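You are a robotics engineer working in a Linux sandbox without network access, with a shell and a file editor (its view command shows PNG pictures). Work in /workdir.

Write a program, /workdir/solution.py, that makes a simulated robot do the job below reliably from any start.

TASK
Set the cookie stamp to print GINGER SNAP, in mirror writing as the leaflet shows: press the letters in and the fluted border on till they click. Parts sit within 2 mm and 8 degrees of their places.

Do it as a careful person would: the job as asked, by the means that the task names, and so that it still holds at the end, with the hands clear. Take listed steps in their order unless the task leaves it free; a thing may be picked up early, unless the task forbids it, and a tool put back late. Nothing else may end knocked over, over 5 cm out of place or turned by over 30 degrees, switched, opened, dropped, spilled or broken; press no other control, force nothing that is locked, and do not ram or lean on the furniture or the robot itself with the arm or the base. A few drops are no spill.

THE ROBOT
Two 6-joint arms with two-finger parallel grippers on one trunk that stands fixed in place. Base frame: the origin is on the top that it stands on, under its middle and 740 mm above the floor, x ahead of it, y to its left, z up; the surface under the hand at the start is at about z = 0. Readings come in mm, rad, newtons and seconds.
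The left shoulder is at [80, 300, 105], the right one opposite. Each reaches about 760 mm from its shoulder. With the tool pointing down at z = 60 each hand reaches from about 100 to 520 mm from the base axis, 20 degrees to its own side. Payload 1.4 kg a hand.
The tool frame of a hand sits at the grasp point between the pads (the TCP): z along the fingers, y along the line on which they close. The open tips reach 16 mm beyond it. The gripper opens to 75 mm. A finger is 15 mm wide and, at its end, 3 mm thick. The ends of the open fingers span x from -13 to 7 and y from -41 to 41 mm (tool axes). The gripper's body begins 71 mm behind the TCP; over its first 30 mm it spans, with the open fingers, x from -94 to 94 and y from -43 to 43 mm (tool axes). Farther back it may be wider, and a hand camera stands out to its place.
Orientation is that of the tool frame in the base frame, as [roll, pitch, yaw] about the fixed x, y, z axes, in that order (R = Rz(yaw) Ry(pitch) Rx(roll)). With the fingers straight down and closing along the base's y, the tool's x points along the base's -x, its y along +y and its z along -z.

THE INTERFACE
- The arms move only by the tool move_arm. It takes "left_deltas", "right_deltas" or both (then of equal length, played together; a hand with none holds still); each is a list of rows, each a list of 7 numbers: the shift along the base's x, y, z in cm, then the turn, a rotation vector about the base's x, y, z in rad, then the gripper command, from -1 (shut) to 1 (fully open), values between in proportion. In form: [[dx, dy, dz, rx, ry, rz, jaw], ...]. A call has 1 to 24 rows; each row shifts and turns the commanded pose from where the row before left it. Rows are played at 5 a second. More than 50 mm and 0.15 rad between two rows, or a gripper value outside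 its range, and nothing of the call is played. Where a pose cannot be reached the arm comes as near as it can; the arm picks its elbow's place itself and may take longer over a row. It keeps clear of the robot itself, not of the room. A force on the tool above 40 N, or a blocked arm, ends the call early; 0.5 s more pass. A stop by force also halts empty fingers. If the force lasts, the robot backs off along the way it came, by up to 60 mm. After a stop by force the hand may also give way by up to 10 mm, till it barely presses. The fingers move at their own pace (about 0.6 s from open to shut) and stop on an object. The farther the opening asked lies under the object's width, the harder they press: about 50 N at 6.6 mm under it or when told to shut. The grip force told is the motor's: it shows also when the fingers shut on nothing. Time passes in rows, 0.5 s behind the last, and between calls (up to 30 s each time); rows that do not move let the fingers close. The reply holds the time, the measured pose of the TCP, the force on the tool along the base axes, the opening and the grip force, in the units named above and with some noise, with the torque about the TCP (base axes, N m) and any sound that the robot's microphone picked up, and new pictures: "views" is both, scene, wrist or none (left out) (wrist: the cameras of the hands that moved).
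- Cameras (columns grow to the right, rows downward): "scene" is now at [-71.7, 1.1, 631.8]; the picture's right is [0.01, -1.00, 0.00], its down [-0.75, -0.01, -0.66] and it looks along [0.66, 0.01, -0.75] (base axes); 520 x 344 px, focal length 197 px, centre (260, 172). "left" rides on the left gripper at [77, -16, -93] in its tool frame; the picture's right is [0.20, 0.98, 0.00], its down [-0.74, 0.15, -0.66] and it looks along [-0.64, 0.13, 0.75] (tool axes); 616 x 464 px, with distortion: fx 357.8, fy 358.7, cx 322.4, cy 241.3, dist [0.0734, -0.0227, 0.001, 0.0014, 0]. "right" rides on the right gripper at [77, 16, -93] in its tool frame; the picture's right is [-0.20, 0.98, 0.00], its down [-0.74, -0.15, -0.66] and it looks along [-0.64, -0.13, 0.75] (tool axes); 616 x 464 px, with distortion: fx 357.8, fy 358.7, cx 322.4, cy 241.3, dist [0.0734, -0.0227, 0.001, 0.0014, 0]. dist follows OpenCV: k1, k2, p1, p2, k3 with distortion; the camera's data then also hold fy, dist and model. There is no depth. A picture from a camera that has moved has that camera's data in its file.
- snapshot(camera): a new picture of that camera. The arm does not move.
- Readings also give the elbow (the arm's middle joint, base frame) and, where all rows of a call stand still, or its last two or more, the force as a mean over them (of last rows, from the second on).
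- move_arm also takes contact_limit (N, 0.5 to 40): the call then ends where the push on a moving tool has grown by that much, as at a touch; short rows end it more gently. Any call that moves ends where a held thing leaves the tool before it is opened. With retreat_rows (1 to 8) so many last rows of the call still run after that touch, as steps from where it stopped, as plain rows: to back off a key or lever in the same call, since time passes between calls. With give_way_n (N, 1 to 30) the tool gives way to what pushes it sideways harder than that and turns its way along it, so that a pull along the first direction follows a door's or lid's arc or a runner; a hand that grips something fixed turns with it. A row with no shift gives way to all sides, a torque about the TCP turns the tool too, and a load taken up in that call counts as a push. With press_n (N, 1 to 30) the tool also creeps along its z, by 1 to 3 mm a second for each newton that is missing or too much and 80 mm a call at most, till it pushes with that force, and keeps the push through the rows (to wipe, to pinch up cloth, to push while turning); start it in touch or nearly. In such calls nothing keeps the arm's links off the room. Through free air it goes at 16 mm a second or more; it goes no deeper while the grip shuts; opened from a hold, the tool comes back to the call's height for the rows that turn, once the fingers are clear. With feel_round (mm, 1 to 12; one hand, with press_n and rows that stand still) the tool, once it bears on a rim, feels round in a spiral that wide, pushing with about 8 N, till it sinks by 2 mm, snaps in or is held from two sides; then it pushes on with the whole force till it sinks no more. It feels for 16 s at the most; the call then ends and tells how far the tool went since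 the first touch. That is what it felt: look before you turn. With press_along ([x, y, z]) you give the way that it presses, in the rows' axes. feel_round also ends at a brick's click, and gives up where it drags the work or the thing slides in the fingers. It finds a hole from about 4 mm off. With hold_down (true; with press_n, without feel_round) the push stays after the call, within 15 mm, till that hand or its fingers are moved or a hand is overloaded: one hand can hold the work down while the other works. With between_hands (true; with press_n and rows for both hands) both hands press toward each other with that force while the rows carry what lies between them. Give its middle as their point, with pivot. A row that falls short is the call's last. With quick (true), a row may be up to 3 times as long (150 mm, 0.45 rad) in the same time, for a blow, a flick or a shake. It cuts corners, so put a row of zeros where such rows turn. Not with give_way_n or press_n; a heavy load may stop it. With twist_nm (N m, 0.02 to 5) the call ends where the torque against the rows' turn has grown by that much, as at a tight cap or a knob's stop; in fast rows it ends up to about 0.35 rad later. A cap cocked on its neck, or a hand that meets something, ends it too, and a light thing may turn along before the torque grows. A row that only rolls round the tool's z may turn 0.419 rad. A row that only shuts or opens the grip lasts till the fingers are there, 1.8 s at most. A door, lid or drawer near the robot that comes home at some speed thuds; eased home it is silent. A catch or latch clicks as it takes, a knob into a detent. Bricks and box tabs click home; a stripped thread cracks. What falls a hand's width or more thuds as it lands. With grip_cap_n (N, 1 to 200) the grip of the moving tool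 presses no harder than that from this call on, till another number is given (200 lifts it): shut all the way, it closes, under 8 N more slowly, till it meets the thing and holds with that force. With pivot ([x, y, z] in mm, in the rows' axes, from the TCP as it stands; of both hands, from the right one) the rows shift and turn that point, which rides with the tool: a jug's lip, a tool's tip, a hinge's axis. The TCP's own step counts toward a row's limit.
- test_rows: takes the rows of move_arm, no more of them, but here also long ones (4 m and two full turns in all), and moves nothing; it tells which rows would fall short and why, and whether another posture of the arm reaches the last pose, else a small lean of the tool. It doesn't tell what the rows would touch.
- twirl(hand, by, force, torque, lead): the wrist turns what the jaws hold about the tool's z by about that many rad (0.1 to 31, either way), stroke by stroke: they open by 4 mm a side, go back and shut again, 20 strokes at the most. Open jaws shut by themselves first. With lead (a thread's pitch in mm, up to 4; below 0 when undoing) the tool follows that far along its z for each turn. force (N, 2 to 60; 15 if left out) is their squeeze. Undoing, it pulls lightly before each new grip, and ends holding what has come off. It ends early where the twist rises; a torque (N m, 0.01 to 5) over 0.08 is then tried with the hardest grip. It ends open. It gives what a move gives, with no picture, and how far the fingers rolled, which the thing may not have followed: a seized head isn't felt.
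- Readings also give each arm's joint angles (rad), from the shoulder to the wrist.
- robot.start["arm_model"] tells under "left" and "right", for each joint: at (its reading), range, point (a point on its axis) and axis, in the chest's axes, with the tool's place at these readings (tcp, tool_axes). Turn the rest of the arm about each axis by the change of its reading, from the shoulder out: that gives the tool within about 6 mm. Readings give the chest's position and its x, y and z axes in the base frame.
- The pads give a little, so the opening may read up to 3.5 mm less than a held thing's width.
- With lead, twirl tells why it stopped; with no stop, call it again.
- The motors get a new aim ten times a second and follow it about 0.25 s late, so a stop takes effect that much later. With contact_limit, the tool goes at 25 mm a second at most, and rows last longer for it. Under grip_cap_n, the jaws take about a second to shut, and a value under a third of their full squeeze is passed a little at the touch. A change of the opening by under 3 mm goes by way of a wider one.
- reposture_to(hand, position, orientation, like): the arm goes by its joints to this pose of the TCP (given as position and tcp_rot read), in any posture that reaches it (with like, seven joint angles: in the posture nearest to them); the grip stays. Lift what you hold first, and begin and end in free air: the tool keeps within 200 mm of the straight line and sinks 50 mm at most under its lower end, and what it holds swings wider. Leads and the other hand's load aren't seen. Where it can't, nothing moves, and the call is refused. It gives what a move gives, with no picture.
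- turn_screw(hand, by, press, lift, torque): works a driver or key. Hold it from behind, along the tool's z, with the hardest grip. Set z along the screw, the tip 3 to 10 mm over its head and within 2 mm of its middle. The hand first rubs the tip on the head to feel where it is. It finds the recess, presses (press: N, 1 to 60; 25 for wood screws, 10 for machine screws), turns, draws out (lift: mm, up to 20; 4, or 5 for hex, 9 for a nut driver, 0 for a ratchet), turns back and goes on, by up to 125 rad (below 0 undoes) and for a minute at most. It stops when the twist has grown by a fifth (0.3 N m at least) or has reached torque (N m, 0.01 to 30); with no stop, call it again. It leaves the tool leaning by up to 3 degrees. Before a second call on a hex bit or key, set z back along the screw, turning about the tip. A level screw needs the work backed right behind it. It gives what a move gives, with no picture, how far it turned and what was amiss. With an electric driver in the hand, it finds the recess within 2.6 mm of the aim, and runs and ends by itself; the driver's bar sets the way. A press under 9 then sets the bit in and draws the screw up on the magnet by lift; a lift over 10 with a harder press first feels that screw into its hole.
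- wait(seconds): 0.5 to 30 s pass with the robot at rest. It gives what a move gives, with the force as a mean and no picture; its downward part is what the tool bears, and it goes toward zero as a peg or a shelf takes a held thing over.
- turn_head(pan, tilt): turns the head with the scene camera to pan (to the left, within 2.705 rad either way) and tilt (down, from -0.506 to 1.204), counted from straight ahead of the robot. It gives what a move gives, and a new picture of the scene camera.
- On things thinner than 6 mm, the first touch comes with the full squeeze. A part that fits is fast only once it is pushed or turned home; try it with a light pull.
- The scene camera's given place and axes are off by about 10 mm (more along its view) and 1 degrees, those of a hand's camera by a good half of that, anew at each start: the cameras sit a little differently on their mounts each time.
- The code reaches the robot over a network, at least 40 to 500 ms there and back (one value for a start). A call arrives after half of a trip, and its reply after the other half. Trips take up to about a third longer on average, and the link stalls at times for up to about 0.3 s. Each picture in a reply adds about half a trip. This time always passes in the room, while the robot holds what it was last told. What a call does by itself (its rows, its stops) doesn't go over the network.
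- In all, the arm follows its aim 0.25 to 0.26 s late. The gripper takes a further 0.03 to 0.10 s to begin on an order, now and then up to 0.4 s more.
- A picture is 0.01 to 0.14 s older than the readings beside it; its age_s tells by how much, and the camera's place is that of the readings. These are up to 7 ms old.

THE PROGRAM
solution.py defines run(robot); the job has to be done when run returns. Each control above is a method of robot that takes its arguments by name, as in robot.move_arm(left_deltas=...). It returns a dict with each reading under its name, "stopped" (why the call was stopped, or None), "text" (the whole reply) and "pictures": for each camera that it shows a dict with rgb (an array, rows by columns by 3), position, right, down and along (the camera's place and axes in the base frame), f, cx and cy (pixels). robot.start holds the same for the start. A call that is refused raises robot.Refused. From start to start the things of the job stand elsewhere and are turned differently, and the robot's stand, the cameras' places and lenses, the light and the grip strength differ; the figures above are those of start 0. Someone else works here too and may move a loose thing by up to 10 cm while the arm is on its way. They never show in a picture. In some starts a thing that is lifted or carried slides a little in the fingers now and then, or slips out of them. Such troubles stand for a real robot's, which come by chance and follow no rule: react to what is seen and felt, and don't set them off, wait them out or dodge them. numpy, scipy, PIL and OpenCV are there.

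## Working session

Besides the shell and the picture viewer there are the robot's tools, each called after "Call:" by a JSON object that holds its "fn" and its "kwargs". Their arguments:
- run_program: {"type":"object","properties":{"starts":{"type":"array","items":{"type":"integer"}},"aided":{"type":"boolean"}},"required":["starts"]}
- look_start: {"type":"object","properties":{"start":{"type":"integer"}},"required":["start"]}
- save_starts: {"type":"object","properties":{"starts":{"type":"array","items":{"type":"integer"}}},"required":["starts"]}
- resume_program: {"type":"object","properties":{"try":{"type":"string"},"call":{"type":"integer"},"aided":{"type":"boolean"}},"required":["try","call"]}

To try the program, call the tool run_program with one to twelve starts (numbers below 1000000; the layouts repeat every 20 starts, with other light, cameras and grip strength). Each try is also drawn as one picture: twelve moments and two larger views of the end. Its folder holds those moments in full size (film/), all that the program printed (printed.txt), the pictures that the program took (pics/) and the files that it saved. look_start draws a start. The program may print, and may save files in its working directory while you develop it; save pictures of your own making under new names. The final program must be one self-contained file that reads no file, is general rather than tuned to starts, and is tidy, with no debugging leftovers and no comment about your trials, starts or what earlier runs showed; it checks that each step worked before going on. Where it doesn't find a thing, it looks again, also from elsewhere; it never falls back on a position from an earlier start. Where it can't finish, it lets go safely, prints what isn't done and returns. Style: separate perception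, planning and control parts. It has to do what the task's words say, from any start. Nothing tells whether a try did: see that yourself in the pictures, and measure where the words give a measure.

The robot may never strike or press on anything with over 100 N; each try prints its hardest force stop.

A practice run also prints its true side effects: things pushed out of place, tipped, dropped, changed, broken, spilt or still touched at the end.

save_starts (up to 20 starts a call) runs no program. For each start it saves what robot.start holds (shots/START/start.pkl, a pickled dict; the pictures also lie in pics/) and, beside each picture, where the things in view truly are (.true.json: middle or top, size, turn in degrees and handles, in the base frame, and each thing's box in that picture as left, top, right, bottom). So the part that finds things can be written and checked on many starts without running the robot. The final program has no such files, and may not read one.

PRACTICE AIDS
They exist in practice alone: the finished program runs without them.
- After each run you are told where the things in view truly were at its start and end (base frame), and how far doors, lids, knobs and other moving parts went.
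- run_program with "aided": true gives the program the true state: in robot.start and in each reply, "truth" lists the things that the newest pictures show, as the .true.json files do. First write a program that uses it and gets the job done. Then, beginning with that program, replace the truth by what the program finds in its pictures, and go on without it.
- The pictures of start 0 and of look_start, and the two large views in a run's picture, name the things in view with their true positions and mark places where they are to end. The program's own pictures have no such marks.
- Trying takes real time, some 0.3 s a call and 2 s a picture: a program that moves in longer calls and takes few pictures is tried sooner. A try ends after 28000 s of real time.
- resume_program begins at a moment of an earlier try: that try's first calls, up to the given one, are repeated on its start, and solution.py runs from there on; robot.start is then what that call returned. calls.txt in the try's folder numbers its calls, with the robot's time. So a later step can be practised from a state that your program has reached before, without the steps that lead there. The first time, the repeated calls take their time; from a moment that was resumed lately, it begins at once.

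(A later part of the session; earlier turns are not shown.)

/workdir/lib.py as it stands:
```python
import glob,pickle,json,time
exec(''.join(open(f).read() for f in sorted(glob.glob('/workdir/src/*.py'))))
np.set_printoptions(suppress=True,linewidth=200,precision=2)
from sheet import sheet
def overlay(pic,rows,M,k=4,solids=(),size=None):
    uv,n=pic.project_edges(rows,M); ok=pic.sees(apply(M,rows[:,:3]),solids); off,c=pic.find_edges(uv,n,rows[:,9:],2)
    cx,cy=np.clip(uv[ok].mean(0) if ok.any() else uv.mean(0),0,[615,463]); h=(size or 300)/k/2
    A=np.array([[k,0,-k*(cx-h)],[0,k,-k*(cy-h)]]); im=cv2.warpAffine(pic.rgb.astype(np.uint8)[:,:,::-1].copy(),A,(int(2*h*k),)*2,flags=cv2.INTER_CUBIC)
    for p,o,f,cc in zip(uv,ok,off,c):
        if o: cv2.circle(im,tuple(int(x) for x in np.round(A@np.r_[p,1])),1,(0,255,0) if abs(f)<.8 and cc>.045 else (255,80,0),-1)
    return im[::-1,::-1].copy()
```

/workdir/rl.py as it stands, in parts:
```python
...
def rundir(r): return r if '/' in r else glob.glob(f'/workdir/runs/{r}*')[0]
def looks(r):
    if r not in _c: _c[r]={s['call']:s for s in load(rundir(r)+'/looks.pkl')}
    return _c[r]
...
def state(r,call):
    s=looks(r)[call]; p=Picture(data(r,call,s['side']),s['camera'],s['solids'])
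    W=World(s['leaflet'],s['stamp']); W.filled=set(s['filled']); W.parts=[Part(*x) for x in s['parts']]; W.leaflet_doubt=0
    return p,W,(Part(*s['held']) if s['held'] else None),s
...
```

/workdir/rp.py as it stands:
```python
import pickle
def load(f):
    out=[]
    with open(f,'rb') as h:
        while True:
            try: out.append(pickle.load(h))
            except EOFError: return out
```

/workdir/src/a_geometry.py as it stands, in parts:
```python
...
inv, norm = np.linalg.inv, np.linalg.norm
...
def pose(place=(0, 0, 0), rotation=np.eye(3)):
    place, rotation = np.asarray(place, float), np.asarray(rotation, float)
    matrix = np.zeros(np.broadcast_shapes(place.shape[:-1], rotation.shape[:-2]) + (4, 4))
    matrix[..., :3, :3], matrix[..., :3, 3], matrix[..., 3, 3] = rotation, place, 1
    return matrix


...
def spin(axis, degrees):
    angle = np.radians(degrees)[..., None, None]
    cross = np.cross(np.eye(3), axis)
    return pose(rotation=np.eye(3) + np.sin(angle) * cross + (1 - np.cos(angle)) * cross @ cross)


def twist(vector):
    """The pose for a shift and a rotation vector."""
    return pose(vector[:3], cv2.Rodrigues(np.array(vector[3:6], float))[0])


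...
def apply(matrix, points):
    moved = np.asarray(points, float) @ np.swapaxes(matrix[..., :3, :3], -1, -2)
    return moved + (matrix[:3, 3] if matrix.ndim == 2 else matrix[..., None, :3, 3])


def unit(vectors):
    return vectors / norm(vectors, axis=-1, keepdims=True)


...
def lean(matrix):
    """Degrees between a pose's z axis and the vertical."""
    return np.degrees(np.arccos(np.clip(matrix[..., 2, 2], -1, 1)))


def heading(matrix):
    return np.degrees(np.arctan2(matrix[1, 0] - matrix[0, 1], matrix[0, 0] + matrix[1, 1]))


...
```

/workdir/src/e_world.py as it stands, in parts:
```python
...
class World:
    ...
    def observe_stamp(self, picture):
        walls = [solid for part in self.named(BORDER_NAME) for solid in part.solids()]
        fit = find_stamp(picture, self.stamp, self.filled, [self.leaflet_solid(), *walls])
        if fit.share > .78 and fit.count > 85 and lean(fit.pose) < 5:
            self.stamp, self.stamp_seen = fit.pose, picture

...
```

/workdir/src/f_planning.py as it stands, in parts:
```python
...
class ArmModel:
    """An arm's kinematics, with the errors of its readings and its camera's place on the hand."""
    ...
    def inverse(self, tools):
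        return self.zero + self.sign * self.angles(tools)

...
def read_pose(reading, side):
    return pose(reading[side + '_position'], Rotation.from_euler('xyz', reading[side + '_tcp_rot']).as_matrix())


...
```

```bash
cd /workdir && grep -n -o -E "^ *[0-9]+ .*('snap'|'pop')" runs/014_start0/log.txt | awk '{print $2,$NF}' | tr '\n' ' '; echo; cat > v2.py <<'EOF'
from rl import *
L=looks('014')
print(L[574]['truth'][:3])
for c,s in L.items():
    if not s['held']: continue
    p,W,h,s=state('014',c)
    if norm((h.pose-W.stamp)[:2,3])>80 or h.pose[2,3]>45 or h.name=='border': continue
    W.observe_stamp(p)
    if W.stamp_seen is not p: continue
    T=s['truth']; st=[t for t in T if 'stamp block' in t['name']]
    ts=[t for t in T if t['name']=='letter %s block'%h.name.lower()]
    if not st or not ts: continue
    S=pose(np.add(st[0]['centre'],[0,0,17]))@spin(Z,st[0]['yaw']+90)
    est=apply(inv(W.stamp)@h.pose,[0,0,13]); t=min(ts,key=lambda t:norm(apply(inv(S),t['centre'])-est)); d=est-apply(inv(S),t['centre'])
    ray=unit(apply(inv(W.stamp),h.pose[:3,3])-apply(inv(W.stamp),p.eye))
    print(c,h.name,'err',d.round(1),'along ray %.1f'%(d@ray),'across',(d-ray*(d@ray)).round(1),'ray',ray.round(1),'tilt',t.get('tilt'),'%.0f'%lean(inv(W.stamp)@h.pose),'yaw',t['yaw'],'%.0f'%heading(inv(W.stamp)@h.pose))
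EOF
python v2.py
```

```text
90 'snap' 162 'snap' 190 'snap' 243 'snap' 267 'snap' 331 'snap' 351 'snap' 444 'snap' 545 'snap' 589 'snap' 629 ['pop' 641 ['pop' 738 ['snap' 744 ['pop' 833 ['pop' 840 'snap' 869 'snap' 887 'snap' 968 ['pop' 994 'snap' 1752 ['pop' 1780 'snap' 
[{'name': 'cookie stamp block', 'centre': [395.0, 90.0, 17.0], 'size': [160.0, 100.0, 34.0], 'yaw': -90.0, 'tilt': 0, 'foot_top_z': [0.0, 34.0]}, {'name': 'letter g block', 'centre': [414.0, 40.0, 37.0], 'size': [16.0, 20.0, 26.0], 'yaw': -90.0, 'tilt': 0, 'foot_top_z': [24.0, 50.0]}, {'name': 'letter i block', 'centre': [414.0, 60.0, 37.0], 'size': [16.0, 20.0, 26.0], 'yaw': -90.0, 'tilt': 0, 'foot_top_z': [24.0, 50.0]}]
84 G err [ 0.3  0.1 -0.1] along ray 0.1 across [ 0.3  0.1 -0. ] ray [ 0.1 -0.7 -0.7] tilt 1 1 yaw -91.0 -91
89 G err [ 0.1 -0.   0.5] along ray -0.3 across [ 0.1 -0.3  0.3] ray [ 0.1 -0.7 -0.7] tilt 1 0 yaw -90.0 -90
161 I err [-0.4 -0.3  1.1] along ray -0.7 across [-0.3 -0.7  0.6] ray [ 0.1 -0.6 -0.8] tilt 2 1 yaw -90.0 -90
189 N err [-0.1 -0.3  1. ] along ray -0.6 across [-0.1 -0.7  0.5] ray [ 0.1 -0.6 -0.8] tilt 0 1 yaw 90.0 -90
237 G err [ 0.4 -0.6 -0.1] along ray 0.5 across [ 0.3 -0.3  0.3] ray [ 0.1 -0.6 -0.8] tilt 2 0 yaw -89.0 -90
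239 G err [ 0.2 -0.3  0.4] along ray -0.1 across [ 0.2 -0.3  0.3] ray [ 0.1 -0.6 -0.8] tilt 1 1 yaw -89.0 -89
242 G err [ 0.  -0.5  0.1] along ray 0.2 across [ 0.  -0.4  0.3] ray [ 0.1 -0.6 -0.8] tilt 1 0 yaw -90.0 -90
266 E err [ 0.1 -0.9  0.1] along ray 0.5 across [ 0.  -0.6  0.5] ray [ 0.1 -0.6 -0.8] tilt 1 0 yaw -90.0 -91
330 R err [ 0.1 -1.1  0.1] along ray 0.6 across [ 0.  -0.7  0.6] ray [ 0.1 -0.6 -0.8] tilt 1 0 yaw -90.0 -90
350 S err [ 0.4 -0.3  0.4] along ray -0.1 across [ 0.4 -0.4  0.4] ray [ 0.1 -0.6 -0.8] tilt 1 1 yaw 91.0 90
443 N err [ 0.  -0.3  0.3] along ray -0.1 across [ 0.  -0.4  0.2] ray [ 0.1 -0.4 -0.9] tilt 0 0 yaw -90.0 -90
469 A err [-0.3 -0.7  1.1] along ray -1.3 across [-0.4 -0.2 -0. ] ray [-0.1  0.4 -0.9] tilt 1 2 yaw -90.0 -90
473 A err [ 0.6 -3.   2.6] along ray -3.7 across [ 0.2 -1.4 -0.7] ray [-0.1  0.4 -0.9] tilt 3 3 yaw -90.0 -90
480 A err [-0.1 -0.1 -0.1] along ray 0.0 across [-0.1 -0.1 -0. ] ray [-0.1  0.5 -0.9] tilt 7 6 yaw -90.0 -90
482 A err [-0.4  1.5 -1.3] along ray 1.9 across [-0.3  0.6  0.3] ray [-0.1  0.4 -0.9] tilt 3 8 yaw -91.0 -91
494 A err [ 0.2 -1.3  0.9] along ray -1.4 across [ 0.1 -0.8 -0.3] ray [-0.1  0.4 -0.9] tilt 1 1 yaw -90.0 -90
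500 A err [-0.3 -2.7  3.6] along ray -4.3 across [-0.7 -1.  -0.4] ray [-0.1  0.4 -0.9] tilt 2 5 yaw -90.0 -90
507 A err [ 0.2 -0.5  0.8] along ray -0.9 across [ 0.1 -0.  -0. ] ray [-0.1  0.5 -0.9] tilt 7 7 yaw -90.0 -90
509 A err [-0.  -2.5  1.8] along ray -2.6 across [-0.2 -1.4 -0.6] ray [-0.1  0.4 -0.9] tilt 4 3 yaw -91.0 -91
522 A err [ 0.2 -1.9  3.1] along ray -3.5 across [-0.2 -0.5 -0.2] ray [-0.1  0.4 -0.9] tilt 1 3 yaw -90.0 -90
529 A err [-0.3  0.5 -0.9] along ray 1.0 across [-0.2  0.1  0.1] ray [-0.1  0.4 -0.9] tilt 4 3 yaw -90.0 -90
535 A err [ 0.1 -1.1  0.6] along ray -1.0 across [ 0.  -0.7 -0.3] ray [-0.1  0.4 -0.9] tilt 1 3 yaw -90.0 -90
537 A err [-0.6  1.1 -1.4] along ray 1.7 across [-0.4  0.5  0.2] ray [-0.1  0.4 -0.9] tilt 1 4 yaw -90.0 -90
567 P err [ 0.3 -1.1 -0.5] along ray 1.1 across [ 0.2 -0.2  0.3] ray [ 0.1 -0.7 -0.7] tilt 1 0 yaw -90.0 -90
571 P err [ 0.4 -0.5  0.7] along ray -0.1 across [ 0.4 -0.5  0.6] ray [ 0.1 -0.7 -0.7] tilt 1 1 yaw -89.0 -90
574 P err [ 0.6 -1.  -1. ] along ray 1.5 across [0.5 0.  0. ] ray [ 0.1 -0.7 -0.7] tilt 1 1 yaw -89.0 -90
576 P err [-0.4 -1.   0.2] along ray 0.6 across [-0.4 -0.6  0.6] ray [ 0.1 -0.7 -0.7] tilt 2 3 yaw -90.0 -91
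588 P err [ 0.7 -1.3 -0.8] along ray 1.5 across [ 0.5 -0.2  0.2] ray [ 0.1 -0.7 -0.7] tilt 1 1 yaw -90.0 -91
640 N err [-0.9  8.5 -1.9] along ray -3.2 across [-0.5  6.8 -4.6] ray [ 0.1 -0.5 -0.8] tilt 1 46 yaw 91.0 92
743 N err [ 0.8  1.9 -5. ] along ray 1.9 across [ 0.6  3.3 -3.7] ray [ 0.1 -0.7 -0.7] tilt 2 31 yaw -90.0 90
758 N err [ 0.2 -3.5 -3.7] along ray 5.1 across [-0.3  0.3 -0.4] ray [ 0.1 -0.7 -0.7] tilt 2 6 yaw -90.0 91
764 N err [ 0.9 -6.  -2.4] along ray 6.3 across [ 0.2 -0.7  1.1] ray [ 0.1 -0.8 -0.5] tilt 5 12 yaw -91.0 90
768 N err [ 1.1 -7.7 -7.1] along ray 10.4 across [-0.  -0.5  0.4] ray [ 0.1 -0.7 -0.7] tilt 8 9 yaw -91.0 90
778 N err [ 0.1  0.  -6.3] along ray 4.3 across [-0.4  3.1 -3.2] ray [ 0.1 -0.7 -0.7] tilt 2 34 yaw -89.0 93
829 N err [ 0.4  1.9 -0.2] along ray 1.7 across [0.2 0.5 0.8] ray [ 0.1  0.8 -0.6] tilt 1 8 yaw -89.0 91
832 N err [ 0.  -0.1  0.3] along ray -0.2 across [0.1 0.1 0.1] ray [ 0.2  0.7 -0.6] tilt 7 4 yaw -90.0 90
839 N err [ 0.2 -0.5 -0.4] along ray -0.1 across [ 0.2 -0.4 -0.5] ray [ 0.1  0.8 -0.6] tilt 3 29 yaw -90.0 90
979 N err [-0.6  2.7  5.2] along ray -5.7 across [ 0.  -1.   0.8] ray [ 0.1 -0.6 -0.8] tilt 0 8 yaw -89.0 -90
986 N err [0.1 1.6 2.2] along ray -2.7 across [ 0.3  0.2 -0.1] ray [ 0.1 -0.5 -0.9] tilt 8 9 yaw -90.0 -90
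993 N err [-0.4  4.3 -6.1] along ray 2.6 across [-0.5  5.7 -3.9] ray [ 0.1 -0.6 -0.8] tilt 2 45 yaw -90.0 -90
```

```bash
cd /workdir && cat > fr.py <<'EOF'
from rl import *
def series(r,side):
    R=load(rundir(r)+'/replies.pkl'); st=dict(R[0]); st['pictures']={side:json.load(open(rundir(r)+f'/pics/000_{side}.json'))}
    A=ArmModel(st,side); cmd=read_pose(st,side); q=A.inverse(cmd); out=[]; ok=True; qc=q
    for n,k,rep in R[1:]:
        if side+'_deltas' not in k: continue
        m=read_pose(rep,side); q1=A.inverse(m); rows=np.array(k[side+'_deltas'])
        for row in rows: cmd=pose(cmd[:3,3]+10*row[:3],twist(np.r_[0,0,0,row[3:6]])[:3,:3]@cmd[:3,:3])
        if rep['stopped'] or 'press_n' in k or any('out of reach' in x for x in rep): cmd=m; q=q1; qc=q1; continue
        qc1=A.inverse(cmd); out.append((rep['_call'],len(rows),qc1-q1,q1-q,qc1-qc,q1,rep[side+'_contact_force'],cmd[:3,3]-m[:3,3])); q=q1; qc=qc1
    return A,out
if __name__=='__main__':
    A,o=series('014','left'); np.set_printoptions(precision=1,linewidth=200,formatter={'float':lambda x:'%6.1f'%x})
    for c,n,e,d,dc,q,f,pe in o:
        if 60<c<92 or 560<c<590: print(c,n,'cmd',dc*1e3,'moved',d*1e3,'lag',e*1e3,'pos',pe)
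EOF
python fr.py
```

```text
65 16 cmd [ 869.2  106.9  193.4 -449.5 -153.2 -1186.4] moved [ 867.7  107.5  192.8 -439.3 -137.1 -1180.3] lag [  -0.7    3.8   -2.3   -3.5   -6.8  -14.2] pos [   1.8   -1.2   -0.5]
67 2 cmd [   9.8   63.6   32.2  -75.2  -14.5  -15.1] moved [  10.0   64.4   26.0  -64.9  -12.2  -19.3] lag [  -0.9    2.9    4.0  -13.7   -9.1  -10.0] pos [   2.0   -1.7   -1.8]
68 2 cmd [  -3.2   26.1   60.7  -90.6   -1.6   -0.6] moved [  -1.8   31.3   58.2  -93.0   -3.2   -4.0] lag [  -2.3   -2.3    6.5  -11.3   -7.5   -6.7] pos [   0.9   -0.7   -0.9]
70 2 cmd [   0.0    0.0    0.0    0.0    0.0    0.0] moved [  -2.4    0.5    1.1   -3.2   -2.7   -1.9] lag [   0.1   -2.7    5.4   -8.1   -4.8   -4.7] pos [   0.4   -0.9   -0.5]
71 7 cmd [  -1.4  -58.5 -222.4  281.1   -0.1   -1.5] moved [  -1.3  -51.8 -219.7  270.1    0.3   -3.0] lag [  -0.0   -9.4    2.6    2.9   -5.2   -3.2] pos [  -1.4   -0.5    2.0]
73 7 cmd [ 421.8  488.1 -673.8  122.0   11.3  288.2] moved [ 421.7  472.3 -666.5  114.7   -0.4  276.2] lag [   0.1    6.4   -4.7   10.2    6.4    8.8] pos [  -0.9    1.8   -1.6]
75 2 cmd [   1.7   61.2  -30.3   19.8   26.8   13.6] moved [   0.0   62.4  -32.5   22.8   21.6   17.0] lag [   1.8    5.2   -2.5    7.2   11.6    5.5] pos [  -0.5    1.7   -1.5]
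76 1 cmd [  -1.0   -1.6    4.8   -3.6    5.5   -5.2] moved [   0.2    8.8   -9.9    6.6    7.2   -0.9] lag [   0.7   -5.2   12.2   -3.0    9.9    1.1] pos [  -0.7    2.3   -0.8]
78 2 cmd [  -4.1  -27.4  104.9  -97.9  -16.3    1.3] moved [  -2.1  -24.6  112.8  -88.7   -2.2    0.1] lag [  -1.4   -8.0    4.3  -12.2   -4.2    2.4] pos [   1.5   -1.5    2.3]
79 1 cmd [  -4.6   -3.9   -3.9   -9.9  -14.4   -1.9] moved [  -5.3   -1.7   -6.7  -10.9   -9.4    1.1] lag [  -0.7  -10.2    7.1  -11.3   -9.2   -0.6] pos [   0.3   -1.8    2.5]
80 1 cmd [   0.7   -2.2    2.6    1.3   -4.9   -3.2] moved [   0.9   -7.6   12.2  -11.1   -2.9   -1.8] lag [  -0.9   -4.9   -2.5    1.1  -11.2   -2.0] pos [  -0.4   -1.5    2.6]
81 1 cmd [  -0.3    5.3   -9.6   12.3   -2.0   -1.4] moved [   0.4    2.8  -14.8    8.8   -3.7    2.1] lag [  -1.6   -2.3    2.7    4.6   -9.5   -5.5] pos [  -1.7    0.3    0.1]
82 1 cmd [  -0.6    2.5    5.3    3.5    1.8   -3.5] moved [  -3.8    1.0   -0.2    5.1   -4.5   -2.6] lag [   1.6   -0.8    8.1    3.0   -3.2   -6.4] pos [  -2.6    0.7   -1.9]
83 1 cmd [   3.2    1.6    5.4   -1.6    6.3   -0.8] moved [   3.0    1.4    5.6    2.7   -1.0   -2.7] lag [   1.8   -0.6    8.0   -1.3    4.1   -4.6] pos [  -1.1    0.9   -1.8]
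85 1 cmd [   7.7  -11.0   15.6  -22.8   12.9   17.0] moved [   6.9   -5.5   21.6  -14.2   10.4    8.1] lag [   2.6   -6.1    2.0   -9.8    6.6    4.3] pos [   1.5   -1.4    2.2]
86 1 cmd [  -1.7   -5.0   -4.4   -8.4    4.0    6.2] moved [   0.9   -2.0   -6.4   -7.9    3.6    2.5] lag [  -0.1   -9.0    4.0  -10.4    7.1    8.0] pos [   1.8   -0.2    3.0]
87 1 cmd [  -2.7   -3.0    1.9   -0.4    0.3    3.7] moved [  -3.2    0.5   -1.8   -1.0    0.6    1.1] lag [   0.5  -12.6    7.7   -9.8    6.8   10.6] pos [   0.8    0.2    3.5]
88 1 cmd [   0.5   -3.5    3.7    0.6   -0.3    2.6] moved [  -0.6  -10.1   12.6   -7.4   -0.8    7.2] lag [   1.6   -6.0   -1.3   -1.8    7.4    6.0] pos [   0.8   -0.2    3.0]
91 2 cmd [   0.0    0.0    0.0    0.0    0.0    0.0] moved [   0.0   -0.3    2.8   -1.8   -0.4    0.9] lag [  -0.0    0.3   -2.8    1.8    0.4   -0.9] pos [   0.3   -0.1    0.6]
561 10 cmd [ 577.0 -531.2  718.2 -112.2 -219.8 -645.8] moved [ 574.9 -522.1  709.7 -100.2 -218.0 -637.3] lag [   1.4   -0.8   -9.5    5.9  -12.3  -10.3] pos [   0.1   -2.7    3.0]
563 2 cmd [  56.4   25.7   23.4  -54.7   87.2   33.1] moved [  58.6   18.3   22.4  -48.8   66.7   16.6] lag [  -0.9    6.5   -8.5    0.0    8.3    6.2] pos [   2.5    0.4    0.1]
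564 1 cmd [  -4.9   10.1    0.3   -6.1   20.7   11.9] moved [  -3.8    4.8    6.5  -14.4   23.3   10.8] lag [  -1.9   11.8  -14.8    8.4    5.7    7.3] pos [   2.1    0.6   -0.2]
566 2 cmd [   5.8   19.8   40.8  -46.8    1.5    2.4] moved [   4.4   22.9   34.6  -42.8    6.9   11.2] lag [  -0.5    8.7   -8.6    4.4    0.3   -1.5] pos [   1.2   -0.4   -0.8]
568 1 cmd [   2.4   -5.4    7.2   -6.6   -2.4    9.6] moved [   2.0    0.7    2.0   -3.8   -1.4    4.2] lag [  -0.1    2.6   -3.4    1.6   -0.7    3.8] pos [   0.2   -0.3   -0.0]
569 1 cmd [  -2.8   -4.1    7.0   -5.0   -1.6    1.3] moved [  -2.3   -1.3   10.0   -4.3   -0.2   -0.5] lag [  -0.6   -0.2   -6.4    0.9   -2.2    5.6] pos [   1.1   -0.9    1.8]
570 1 cmd [  -0.5   -2.8   -3.0   -0.8   -1.4    1.8] moved [   0.0   -3.8    4.2   -8.7    0.1    2.2] lag [  -1.2    0.8  -13.7    8.8   -3.7    5.1] pos [   1.2   -1.1    3.3]
572 1 cmd [  10.4   15.9  -28.7   27.5   11.8    4.4] moved [   9.8    6.5  -22.7    7.9    4.2    8.5] lag [  -0.6   10.3  -19.8   28.4    3.8    1.1] pos [  -1.0    1.6    1.1]
573 1 cmd [  -3.5   11.0   -6.6   20.0    7.3   -8.4] moved [  -2.2   11.3   -9.2   24.2    7.1   -1.8] lag [  -1.9    9.9  -17.2   24.2    4.0   -5.6] pos [  -0.2    1.9    0.7]
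577 4 cmd [  -0.7  -18.7 -129.0  147.8   -0.1   -0.7] moved [  -1.1  -10.4 -118.7  166.0   17.2    3.5] lag [   0.4   -8.3  -10.3  -18.2  -17.3   -4.3] pos [   4.8   -6.3    6.3]
578 1 cmd [  13.4   42.8  -62.5   23.6   16.8   19.1] moved [  11.5   35.5  -61.6   21.1    9.6   14.7] lag [   2.2   -1.1  -11.1  -15.7  -10.1    0.1] pos [   4.4   -5.6    3.9]
580 1 cmd [  -6.4   -1.4   54.1  -54.7  -27.6  -29.1] moved [  -4.7    2.0   37.9  -20.5   -3.3   -8.1] lag [   0.6   -4.4    5.0  -49.9  -34.3  -20.9] pos [   7.2  -10.8    1.6]
581 1 cmd [  -4.8   -0.3   13.9  -29.6  -22.5  -22.6] moved [  -1.9   -0.0   14.8  -35.0  -20.1  -20.9] lag [  -2.3   -4.7    4.1  -44.5  -36.7  -22.6] pos [   6.7   -9.7    2.1]
583 2 cmd [   1.5   -9.8   79.0  -89.1    9.2   21.8] moved [  -1.3   -0.7   75.4  -81.6   -4.5   -2.0] lag [   0.5  -13.8    7.7  -51.9  -23.0    1.2] pos [   7.2   -9.0    4.6]
584 1 cmd [  -1.2   -6.8    2.5   -8.2   10.7   17.6] moved [  -0.8  -10.2   10.2  -22.1    2.9   18.4] lag [   0.2  -10.4   -0.0  -38.0  -15.2    0.5] pos [   6.9   -7.1    5.2]
585 1 cmd [  -0.9    3.5   -8.7   15.3    6.6   -1.1] moved [  -1.1   -0.6   -3.7    0.5    5.6    0.5] lag [   0.5   -6.3   -5.0  -23.2  -14.1   -1.2] pos [   5.0   -5.9    4.6]
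586 1 cmd [   0.2    4.0   -4.9   14.7    1.1   -1.4] moved [   2.1    2.5   -8.8   15.2    4.3   -0.7] lag [  -1.4   -4.8   -1.2  -23.7  -17.4   -1.9] pos [   4.2   -5.3    2.9]
587 1 cmd [  -1.9    1.6    4.1   -0.9   -3.2   -0.5] moved [   0.4   -0.2    2.8    2.3    1.0    2.9] lag [  -3.7   -3.0    0.1  -27.0  -21.7   -5.3] pos [   4.8   -5.3    2.0]
```

```bash
cd /workdir && cat > fr2.py <<'EOF'
from rl import *
r=sys.argv[1]
for side in ('left','right'):
    R=load(rundir(r)+'/replies.pkl'); st=dict(R[0]); st['pictures']={side:json.load(open(rundir(r)+f'/pics/000_{side}.json'))}
    A=ArmModel(st,side); cmd=read_pose(st,side); last=cmd; D={}; valid=True
    for n,k,rep in R[1:]:
        if side+'_deltas' not in k: continue
        m=read_pose(rep,side); rows=np.array(k[side+'_deltas']); before=cmd
        for row in rows: cmd=pose(cmd[:3,3]+10*row[:3],twist(np.r_[0,0,0,row[3:6]])[:3,:3]@cmd[:3,:3])
        rad=unit((m[:3,3]-A.point[0])*[1,1,0]); B=np.array([rad,np.cross(Z,rad),Z])
        tipc,tipm=apply(cmd,25*Z),apply(m,25*Z)
        if 'press_n' in k:
            w=np.array([v for a,v in rep.items() if 'since the first' in a][0])
            print(rep['_call'],side,valid,'meas-cmd before',B@(last[:3,3]-cmd[:3,3]),'touch-cmd',B@(m[:3,3]-w-cmd[:3,3]),'touch-meas',B@(m[:3,3]-w-last[:3,3]),'end-meas',B@(m[:3,3]-last[:3,3]),rep.get('heard'))
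        if rep['stopped'] or 'press_n' in k or any('out of reach' in x for x in rep):
            valid='now the measured' in str(rep['stopped']); cmd=m
        elif valid:
            d=B@(cmd[:3,3]-before[:3,3]); key='down' if d[2]<-8 and norm(d[:2])<6 else 'up' if d[2]>8 and norm(d[:2])<6 else 'small' if norm(d)<6 else 'far'
            D.setdefault((key,len(rows)>2),[]).append(B@(tipm-tipc))
        last=m
    for key,v in sorted(D.items()): print(side,key,len(v),'mean',np.mean(v,0),'sd',np.std(v,0))
EOF
python fr2.py 014
```

```text
90 left True meas-cmd before [-0.75 -0.38 -2.97] touch-cmd [-1.08 -0.76 -9.17] touch-meas [-0.34 -0.38 -6.2 ] end-meas [  0.14  -0.52 -14.3 ] snap
162 left True meas-cmd before [-0.07 -0.43 -3.23] touch-cmd [ -0.35  -0.38 -16.83] touch-meas [ -0.28   0.05 -13.6 ] end-meas [ -0.15  -0.48 -14.4 ] snap
190 left True meas-cmd before [-1.72 -0.81 -3.18] touch-cmd [-3.29 -0.4  -8.78] touch-meas [-1.57  0.41 -5.6 ] end-meas [  0.03   0.14 -14.6 ] snap
243 left True meas-cmd before [1.5  0.87 0.85] touch-cmd [-0.56  0.23 -3.85] touch-meas [-2.06 -0.64 -4.7 ] end-meas [  0.03  -1.03 -13.8 ] snap
267 left True meas-cmd before [-2.48  0.61 -1.09] touch-cmd [-2.47  0.38 -5.39] touch-meas [ 0.   -0.22 -4.3 ] end-meas [ -0.52  -0.95 -12.5 ] snap
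331 left True meas-cmd before [-2.31  0.63 -3.28] touch-cmd [-2.08  0.63 -7.28] touch-meas [ 0.22 -0.01 -4.  ] end-meas [ -0.4   -1.51 -13.1 ] snap
351 left True meas-cmd before [-1.68  0.49 -2.43] touch-cmd [-1.81  0.01 -8.53] touch-meas [-0.13 -0.48 -6.1 ] end-meas [ -0.4   -2.23 -14.9 ] snap
444 left True meas-cmd before [ 1.53 -1.74 -0.05] touch-cmd [-1.55 -2.78 -4.65] touch-meas [-3.09 -1.04 -4.6 ] end-meas [ -0.04  -3.64 -14.1 ] snap
481 left True meas-cmd before [ 0.06  0.12 -2.14] touch-cmd [-0.55  0.67 -5.04] touch-meas [-0.61  0.55 -2.9 ] end-meas [-1.36 -1.39 -5.2 ] None
508 left True meas-cmd before [-2.11  2.25 -1.76] touch-cmd [-4.51  4.97 -5.46] touch-meas [-2.4   2.73 -3.7 ] end-meas [-1.19  0.89 -5.2 ] None
536 left False meas-cmd before [-6.37  5.41 -5.12] touch-cmd [ -7.78   4.47 -15.42] touch-meas [ -1.41  -0.94 -10.3 ] end-meas [ -0.72   0.   -11.  ] None
575 left False meas-cmd before [ 1.13 -1.5  -0.68] touch-cmd [-2.71 -1.09 -6.28] touch-meas [-3.84  0.4  -5.6 ] end-meas [-3.1   0.72 -6.4 ] None
589 left False meas-cmd before [-6.84  2.13 -1.99] touch-cmd [-9.65  1.38 -6.79] touch-meas [-2.81 -0.75 -4.8 ] end-meas [ -0.9  -2.4 -14.6] snap
994 left False meas-cmd before [ 0.99 -0.7  -0.51] touch-cmd [ 1.37 -1.29 -2.91] touch-meas [ 0.38 -0.59 -2.4 ] end-meas [  2.48  -0.9  -11.6 ] snap
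1151 left True meas-cmd before [-1.76  0.38 -2.46] touch-cmd [ -1.72   0.29 -11.76] touch-meas [ 0.04 -0.09 -9.3 ] end-meas [  3.65   2.86 -21.9 ] None
1232 left False meas-cmd before [-1.27 -0.48 -2.72] touch-cmd [ -0.85   0.7  -19.92] touch-meas [  0.42   1.18 -17.2 ] end-meas [  0.79   1.51 -17.8 ] snap
left ('down', False) 61 mean [-2.81 -0.07 -0.12] sd [1.64 1.44 2.15]
left ('down', True) 11 mean [-2.14 -0.67 -0.49] sd [0.63 1.68 1.64]
left ('far', False) 28 mean [-1.37  0.71 -0.62] sd [2.87 2.02 1.6 ]
left ('far', True) 108 mean [-0.96  0.05 -1.2 ] sd [1.93 1.83 1.61]
left ('small', False) 198 mean [-0.81  0.02 -1.05] sd [2.04 1.57 1.77]
left ('small', True) 1 mean [ 1.07  2.74 -0.33] sd [0. 0. 0.]
left ('up', False) 5 mean [ 2.01  0.99 -2.54] sd [0.68 1.77 1.26]
left ('up', True) 39 mean [ 0.46  0.   -2.6 ] sd [1.03 1.   1.36]
840 right False meas-cmd before [-0.68 -0.9  -7.01] touch-cmd [-0.24 -0.64 -8.31] touch-meas [ 0.44  0.26 -1.3 ] end-meas [  2.15   0.47 -10.3 ] snap
right ('down', False) 13 mean [-1.06 -1.46 -1.22] sd [1.1  1.85 1.95]
right ('down', True) 1 mean [ 0.75 -5.41  1.75] sd [0. 0. 0.]
right ('far', False) 5 mean [ 0.07 -1.7  -1.93] sd [2.63 2.05 1.5 ]
right ('far', True) 23 mean [ 0.62 -0.21 -1.46] sd [2.41 2.67 1.96]
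right ('small', False) 19 mean [ 2.86 -1.76 -0.68] sd [1.9 2.3 1.5]
right ('up', True) 7 mean [ 3.48 -2.03 -0.47] sd [0.91 1.71 1.79]
```

```bash
cd /workdir && python -c "
from rp import *
R=load('runs/014_start0/replies.pkl')
print([(r['_call'],r['heard']) for n,k,r in R[1:] if r.get('heard')])
print({k for n,_,r in R[1:] for k in r})
L={s['call']:s for s in load('runs/014_start0/looks.pkl')}
for c,s in L.items():
    if c>1140:
        t=[t for t in s['truth'] if 'fluted' in t['name']]
        if t: print(c,t[0]['centre'],t[0]['tilt'],t[0]['foot_top_z'],end=' | ')
print()
for n,k,r in R[1:]:
    if r['_call'] in (1151,1153,1154,1158,1159,1160,1164,1165,1171,1181,1207,1209): print(r['_call'],r['left_position'],r['left_contact_force'],r['left_grip_width'],str(r['stopped'])[:60])
"; python rl.py 014 1150 1152 1156 1174 1186 1190 1192 1199 1049
```

```text
[(90, 'snap'), (162, 'snap'), (190, 'snap'), (243, 'snap'), (267, 'snap'), (331, 'snap'), (351, 'snap'), (444, 'snap'), (545, 'snap'), (589, 'snap'), (629, 'pop'), (641, 'pop'), (738, 'snap'), (744, 'pop'), (833, 'pop'), (840, 'snap'), (869, 'snap'), (887, 'snap'), (968, 'pop'), (994, 'snap'), (1209, 'pop'), (1232, 'snap')]
{'left_joint angles', 'left_elbow', 'the left tool went since the first touch', 'left_grip_width', 'left_gripper_force', "left joints allow a turn about the tool's z of", 'left_position', 'text', 'stopped in row 2 (left hand)', 'left_ft_torque', 'right_tcp_rot', "right joints allow a turn about the tool's z of", 'stopped in row 2 (right hand)', 'right_position', 'taken', 'right_joint angles', 'stopped', '_call', 'left_contact_force', 'right_gripper_force', 'right_ft_torque', 'stopped in row 6 (right hand)', 'the right tool went since the first touch', 'chest axes', 'head pan, tilt', 'left_mean force',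 'clock', 'right_elbow', 'left_tcp_rot', 'right_mean force', 'chest position', 'heard', 'right_grip_width', 'right_contact_force'}
1144 [394.0, 92.0, 52.0] 1 [37.0, 67.0] | 1150 [390.0, 89.0, 59.0] 4 [42.0, 76.0] | 1152 [395.0, 90.0, 38.0] 3 [22.0, 54.0] | 1156 [395.0, 90.0, 37.0] 0 [23.0, 51.0] | 1162 [395.0, 90.0, 37.0] 0 [23.0, 51.0] | 1168 [395.0, 90.0, 37.0] 0 [23.0, 51.0] | 1174 [395.0, 90.0, 37.0] 0 [23.0, 51.0] | 1176 [395.0, 90.0, 37.0] 0 [23.0, 51.0] | 1178 [395.0, 90.0, 37.0] 0 [23.0, 51.0] | 1184 [395.0, 90.0, 37.0] 0 [23.0, 51.0] | 1186 [395.0, 90.0, 37.0] 0 [23.0, 51.0] | 1188 [395.0, 90.0, 37.0] 0 [23.0, 51.0] | 1190 [395.0, 90.0, 37.0] 0 [23.0, 51.0] | 1192 [395.0, 90.0, 37.0] 0 [23.0, 51.0] | 1194 [395.0, 90.0, 37.0] 0 [23.0, 51.0] | 1197 [395.0, 90.0, 37.0] 0 [23.0, 51.0] | 1199 [395.0, 90.0, 37.0] 0 [23.0, 51.0] | 1202 [395.0, 90.0, 37.0] 0 [23.0, 51.0] | 1204 [395.0, 90.0, 37.0] 0 [23.0, 51.0] | 1208 [395.0, 90.0, 37.0] 0 [23.0, 51.0] | 1211 [395.0, 90.0, 37.0] 0 [23.0, 51.0] | 1217 [395.0, 90.0, 37.0] 0 [23.0, 51.0] | 1221 [395.0, 90.0, 37.0] 0 [23.0, 51.0] | 1224 [399.0, 88.0, 84.0] 2 [68.0, 100.0] | 1226 [393.0, 91.0, 79.0] 0 [64.0, 93.0] | 1229 [394.0, 90.0, 70.0] 1 [56.0, 85.0] | 1231 [394.0, 90.0, 53.0] 1 [38.0, 67.0] | 1236 [395.0, 90.0, 36.0] 0 [22.0, 50.0] | 1242 [395.0, 90.0, 36.0] 0 [22.0, 50.0] | 1248 [395.0, 90.0, 36.0] 0 [22.0, 50.0] | 1254 [395.0, 90.0, 36.0] 0 [22.0, 50.0] | 1260 [395.0, 90.0, 36.0] 0 [22.0, 50.0] | 1267 [395.0, 90.0, 36.0] 0 [22.0, 50.0] | 1275 [395.0, 90.0, 36.0] 0 [22.0, 50.0] | 
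1151 [386.8, 152.0, 53.4] [-2.6, 0.5, -0.1] 2.7 stopped in row 2 (left hand): it sank and bears again, or is
1153 [387.4, 152.2, 53.3] [-3.2, 0.4, -0.3] 17.6 None
1154 [388.0, 152.3, 82.3] [1.5, 0.4, -0.8] 17.6 None
1158 [356.7, 82.3, 83.4] [-1.6, 0.0, -0.8] 0.1 None
1159 [356.1, 82.3, 67.3] [-2.4, 2.3, 0.9] 0.1 stopped in row 2 (left hand): the force on the tool changed 
1160 [358.3, 81.4, 85.4] [-1.1, -0.1, -0.1] 0.1 None
1164 [429.0, 83.8, 83.9] [2.9, -2.5, 0.9] 0.1 None
1165 [428.9, 83.1, 69.4] [-1.4, 0.9, 2.7] 0.1 stopped in row 2 (left hand): the force on the tool changed 
1171 [389.2, 13.3, 69.6] [-1.1, 0.6, 12.7] 0.1 None
1181 [393.4, 152.6, 67.8] [-2.1, 1.3, -0.5] 0.0 stopped in row 2 (left hand): the force on the tool changed 
1207 [405.5, 152.7, 61.9] [-4.0, 1.5, 0.3] 17.9 stopped in row 2 (left hand): the force on the tool changed 
1209 [408.5, 151.8, 82.3] [-2.5, 0.8, -0.8] 17.9 None
```

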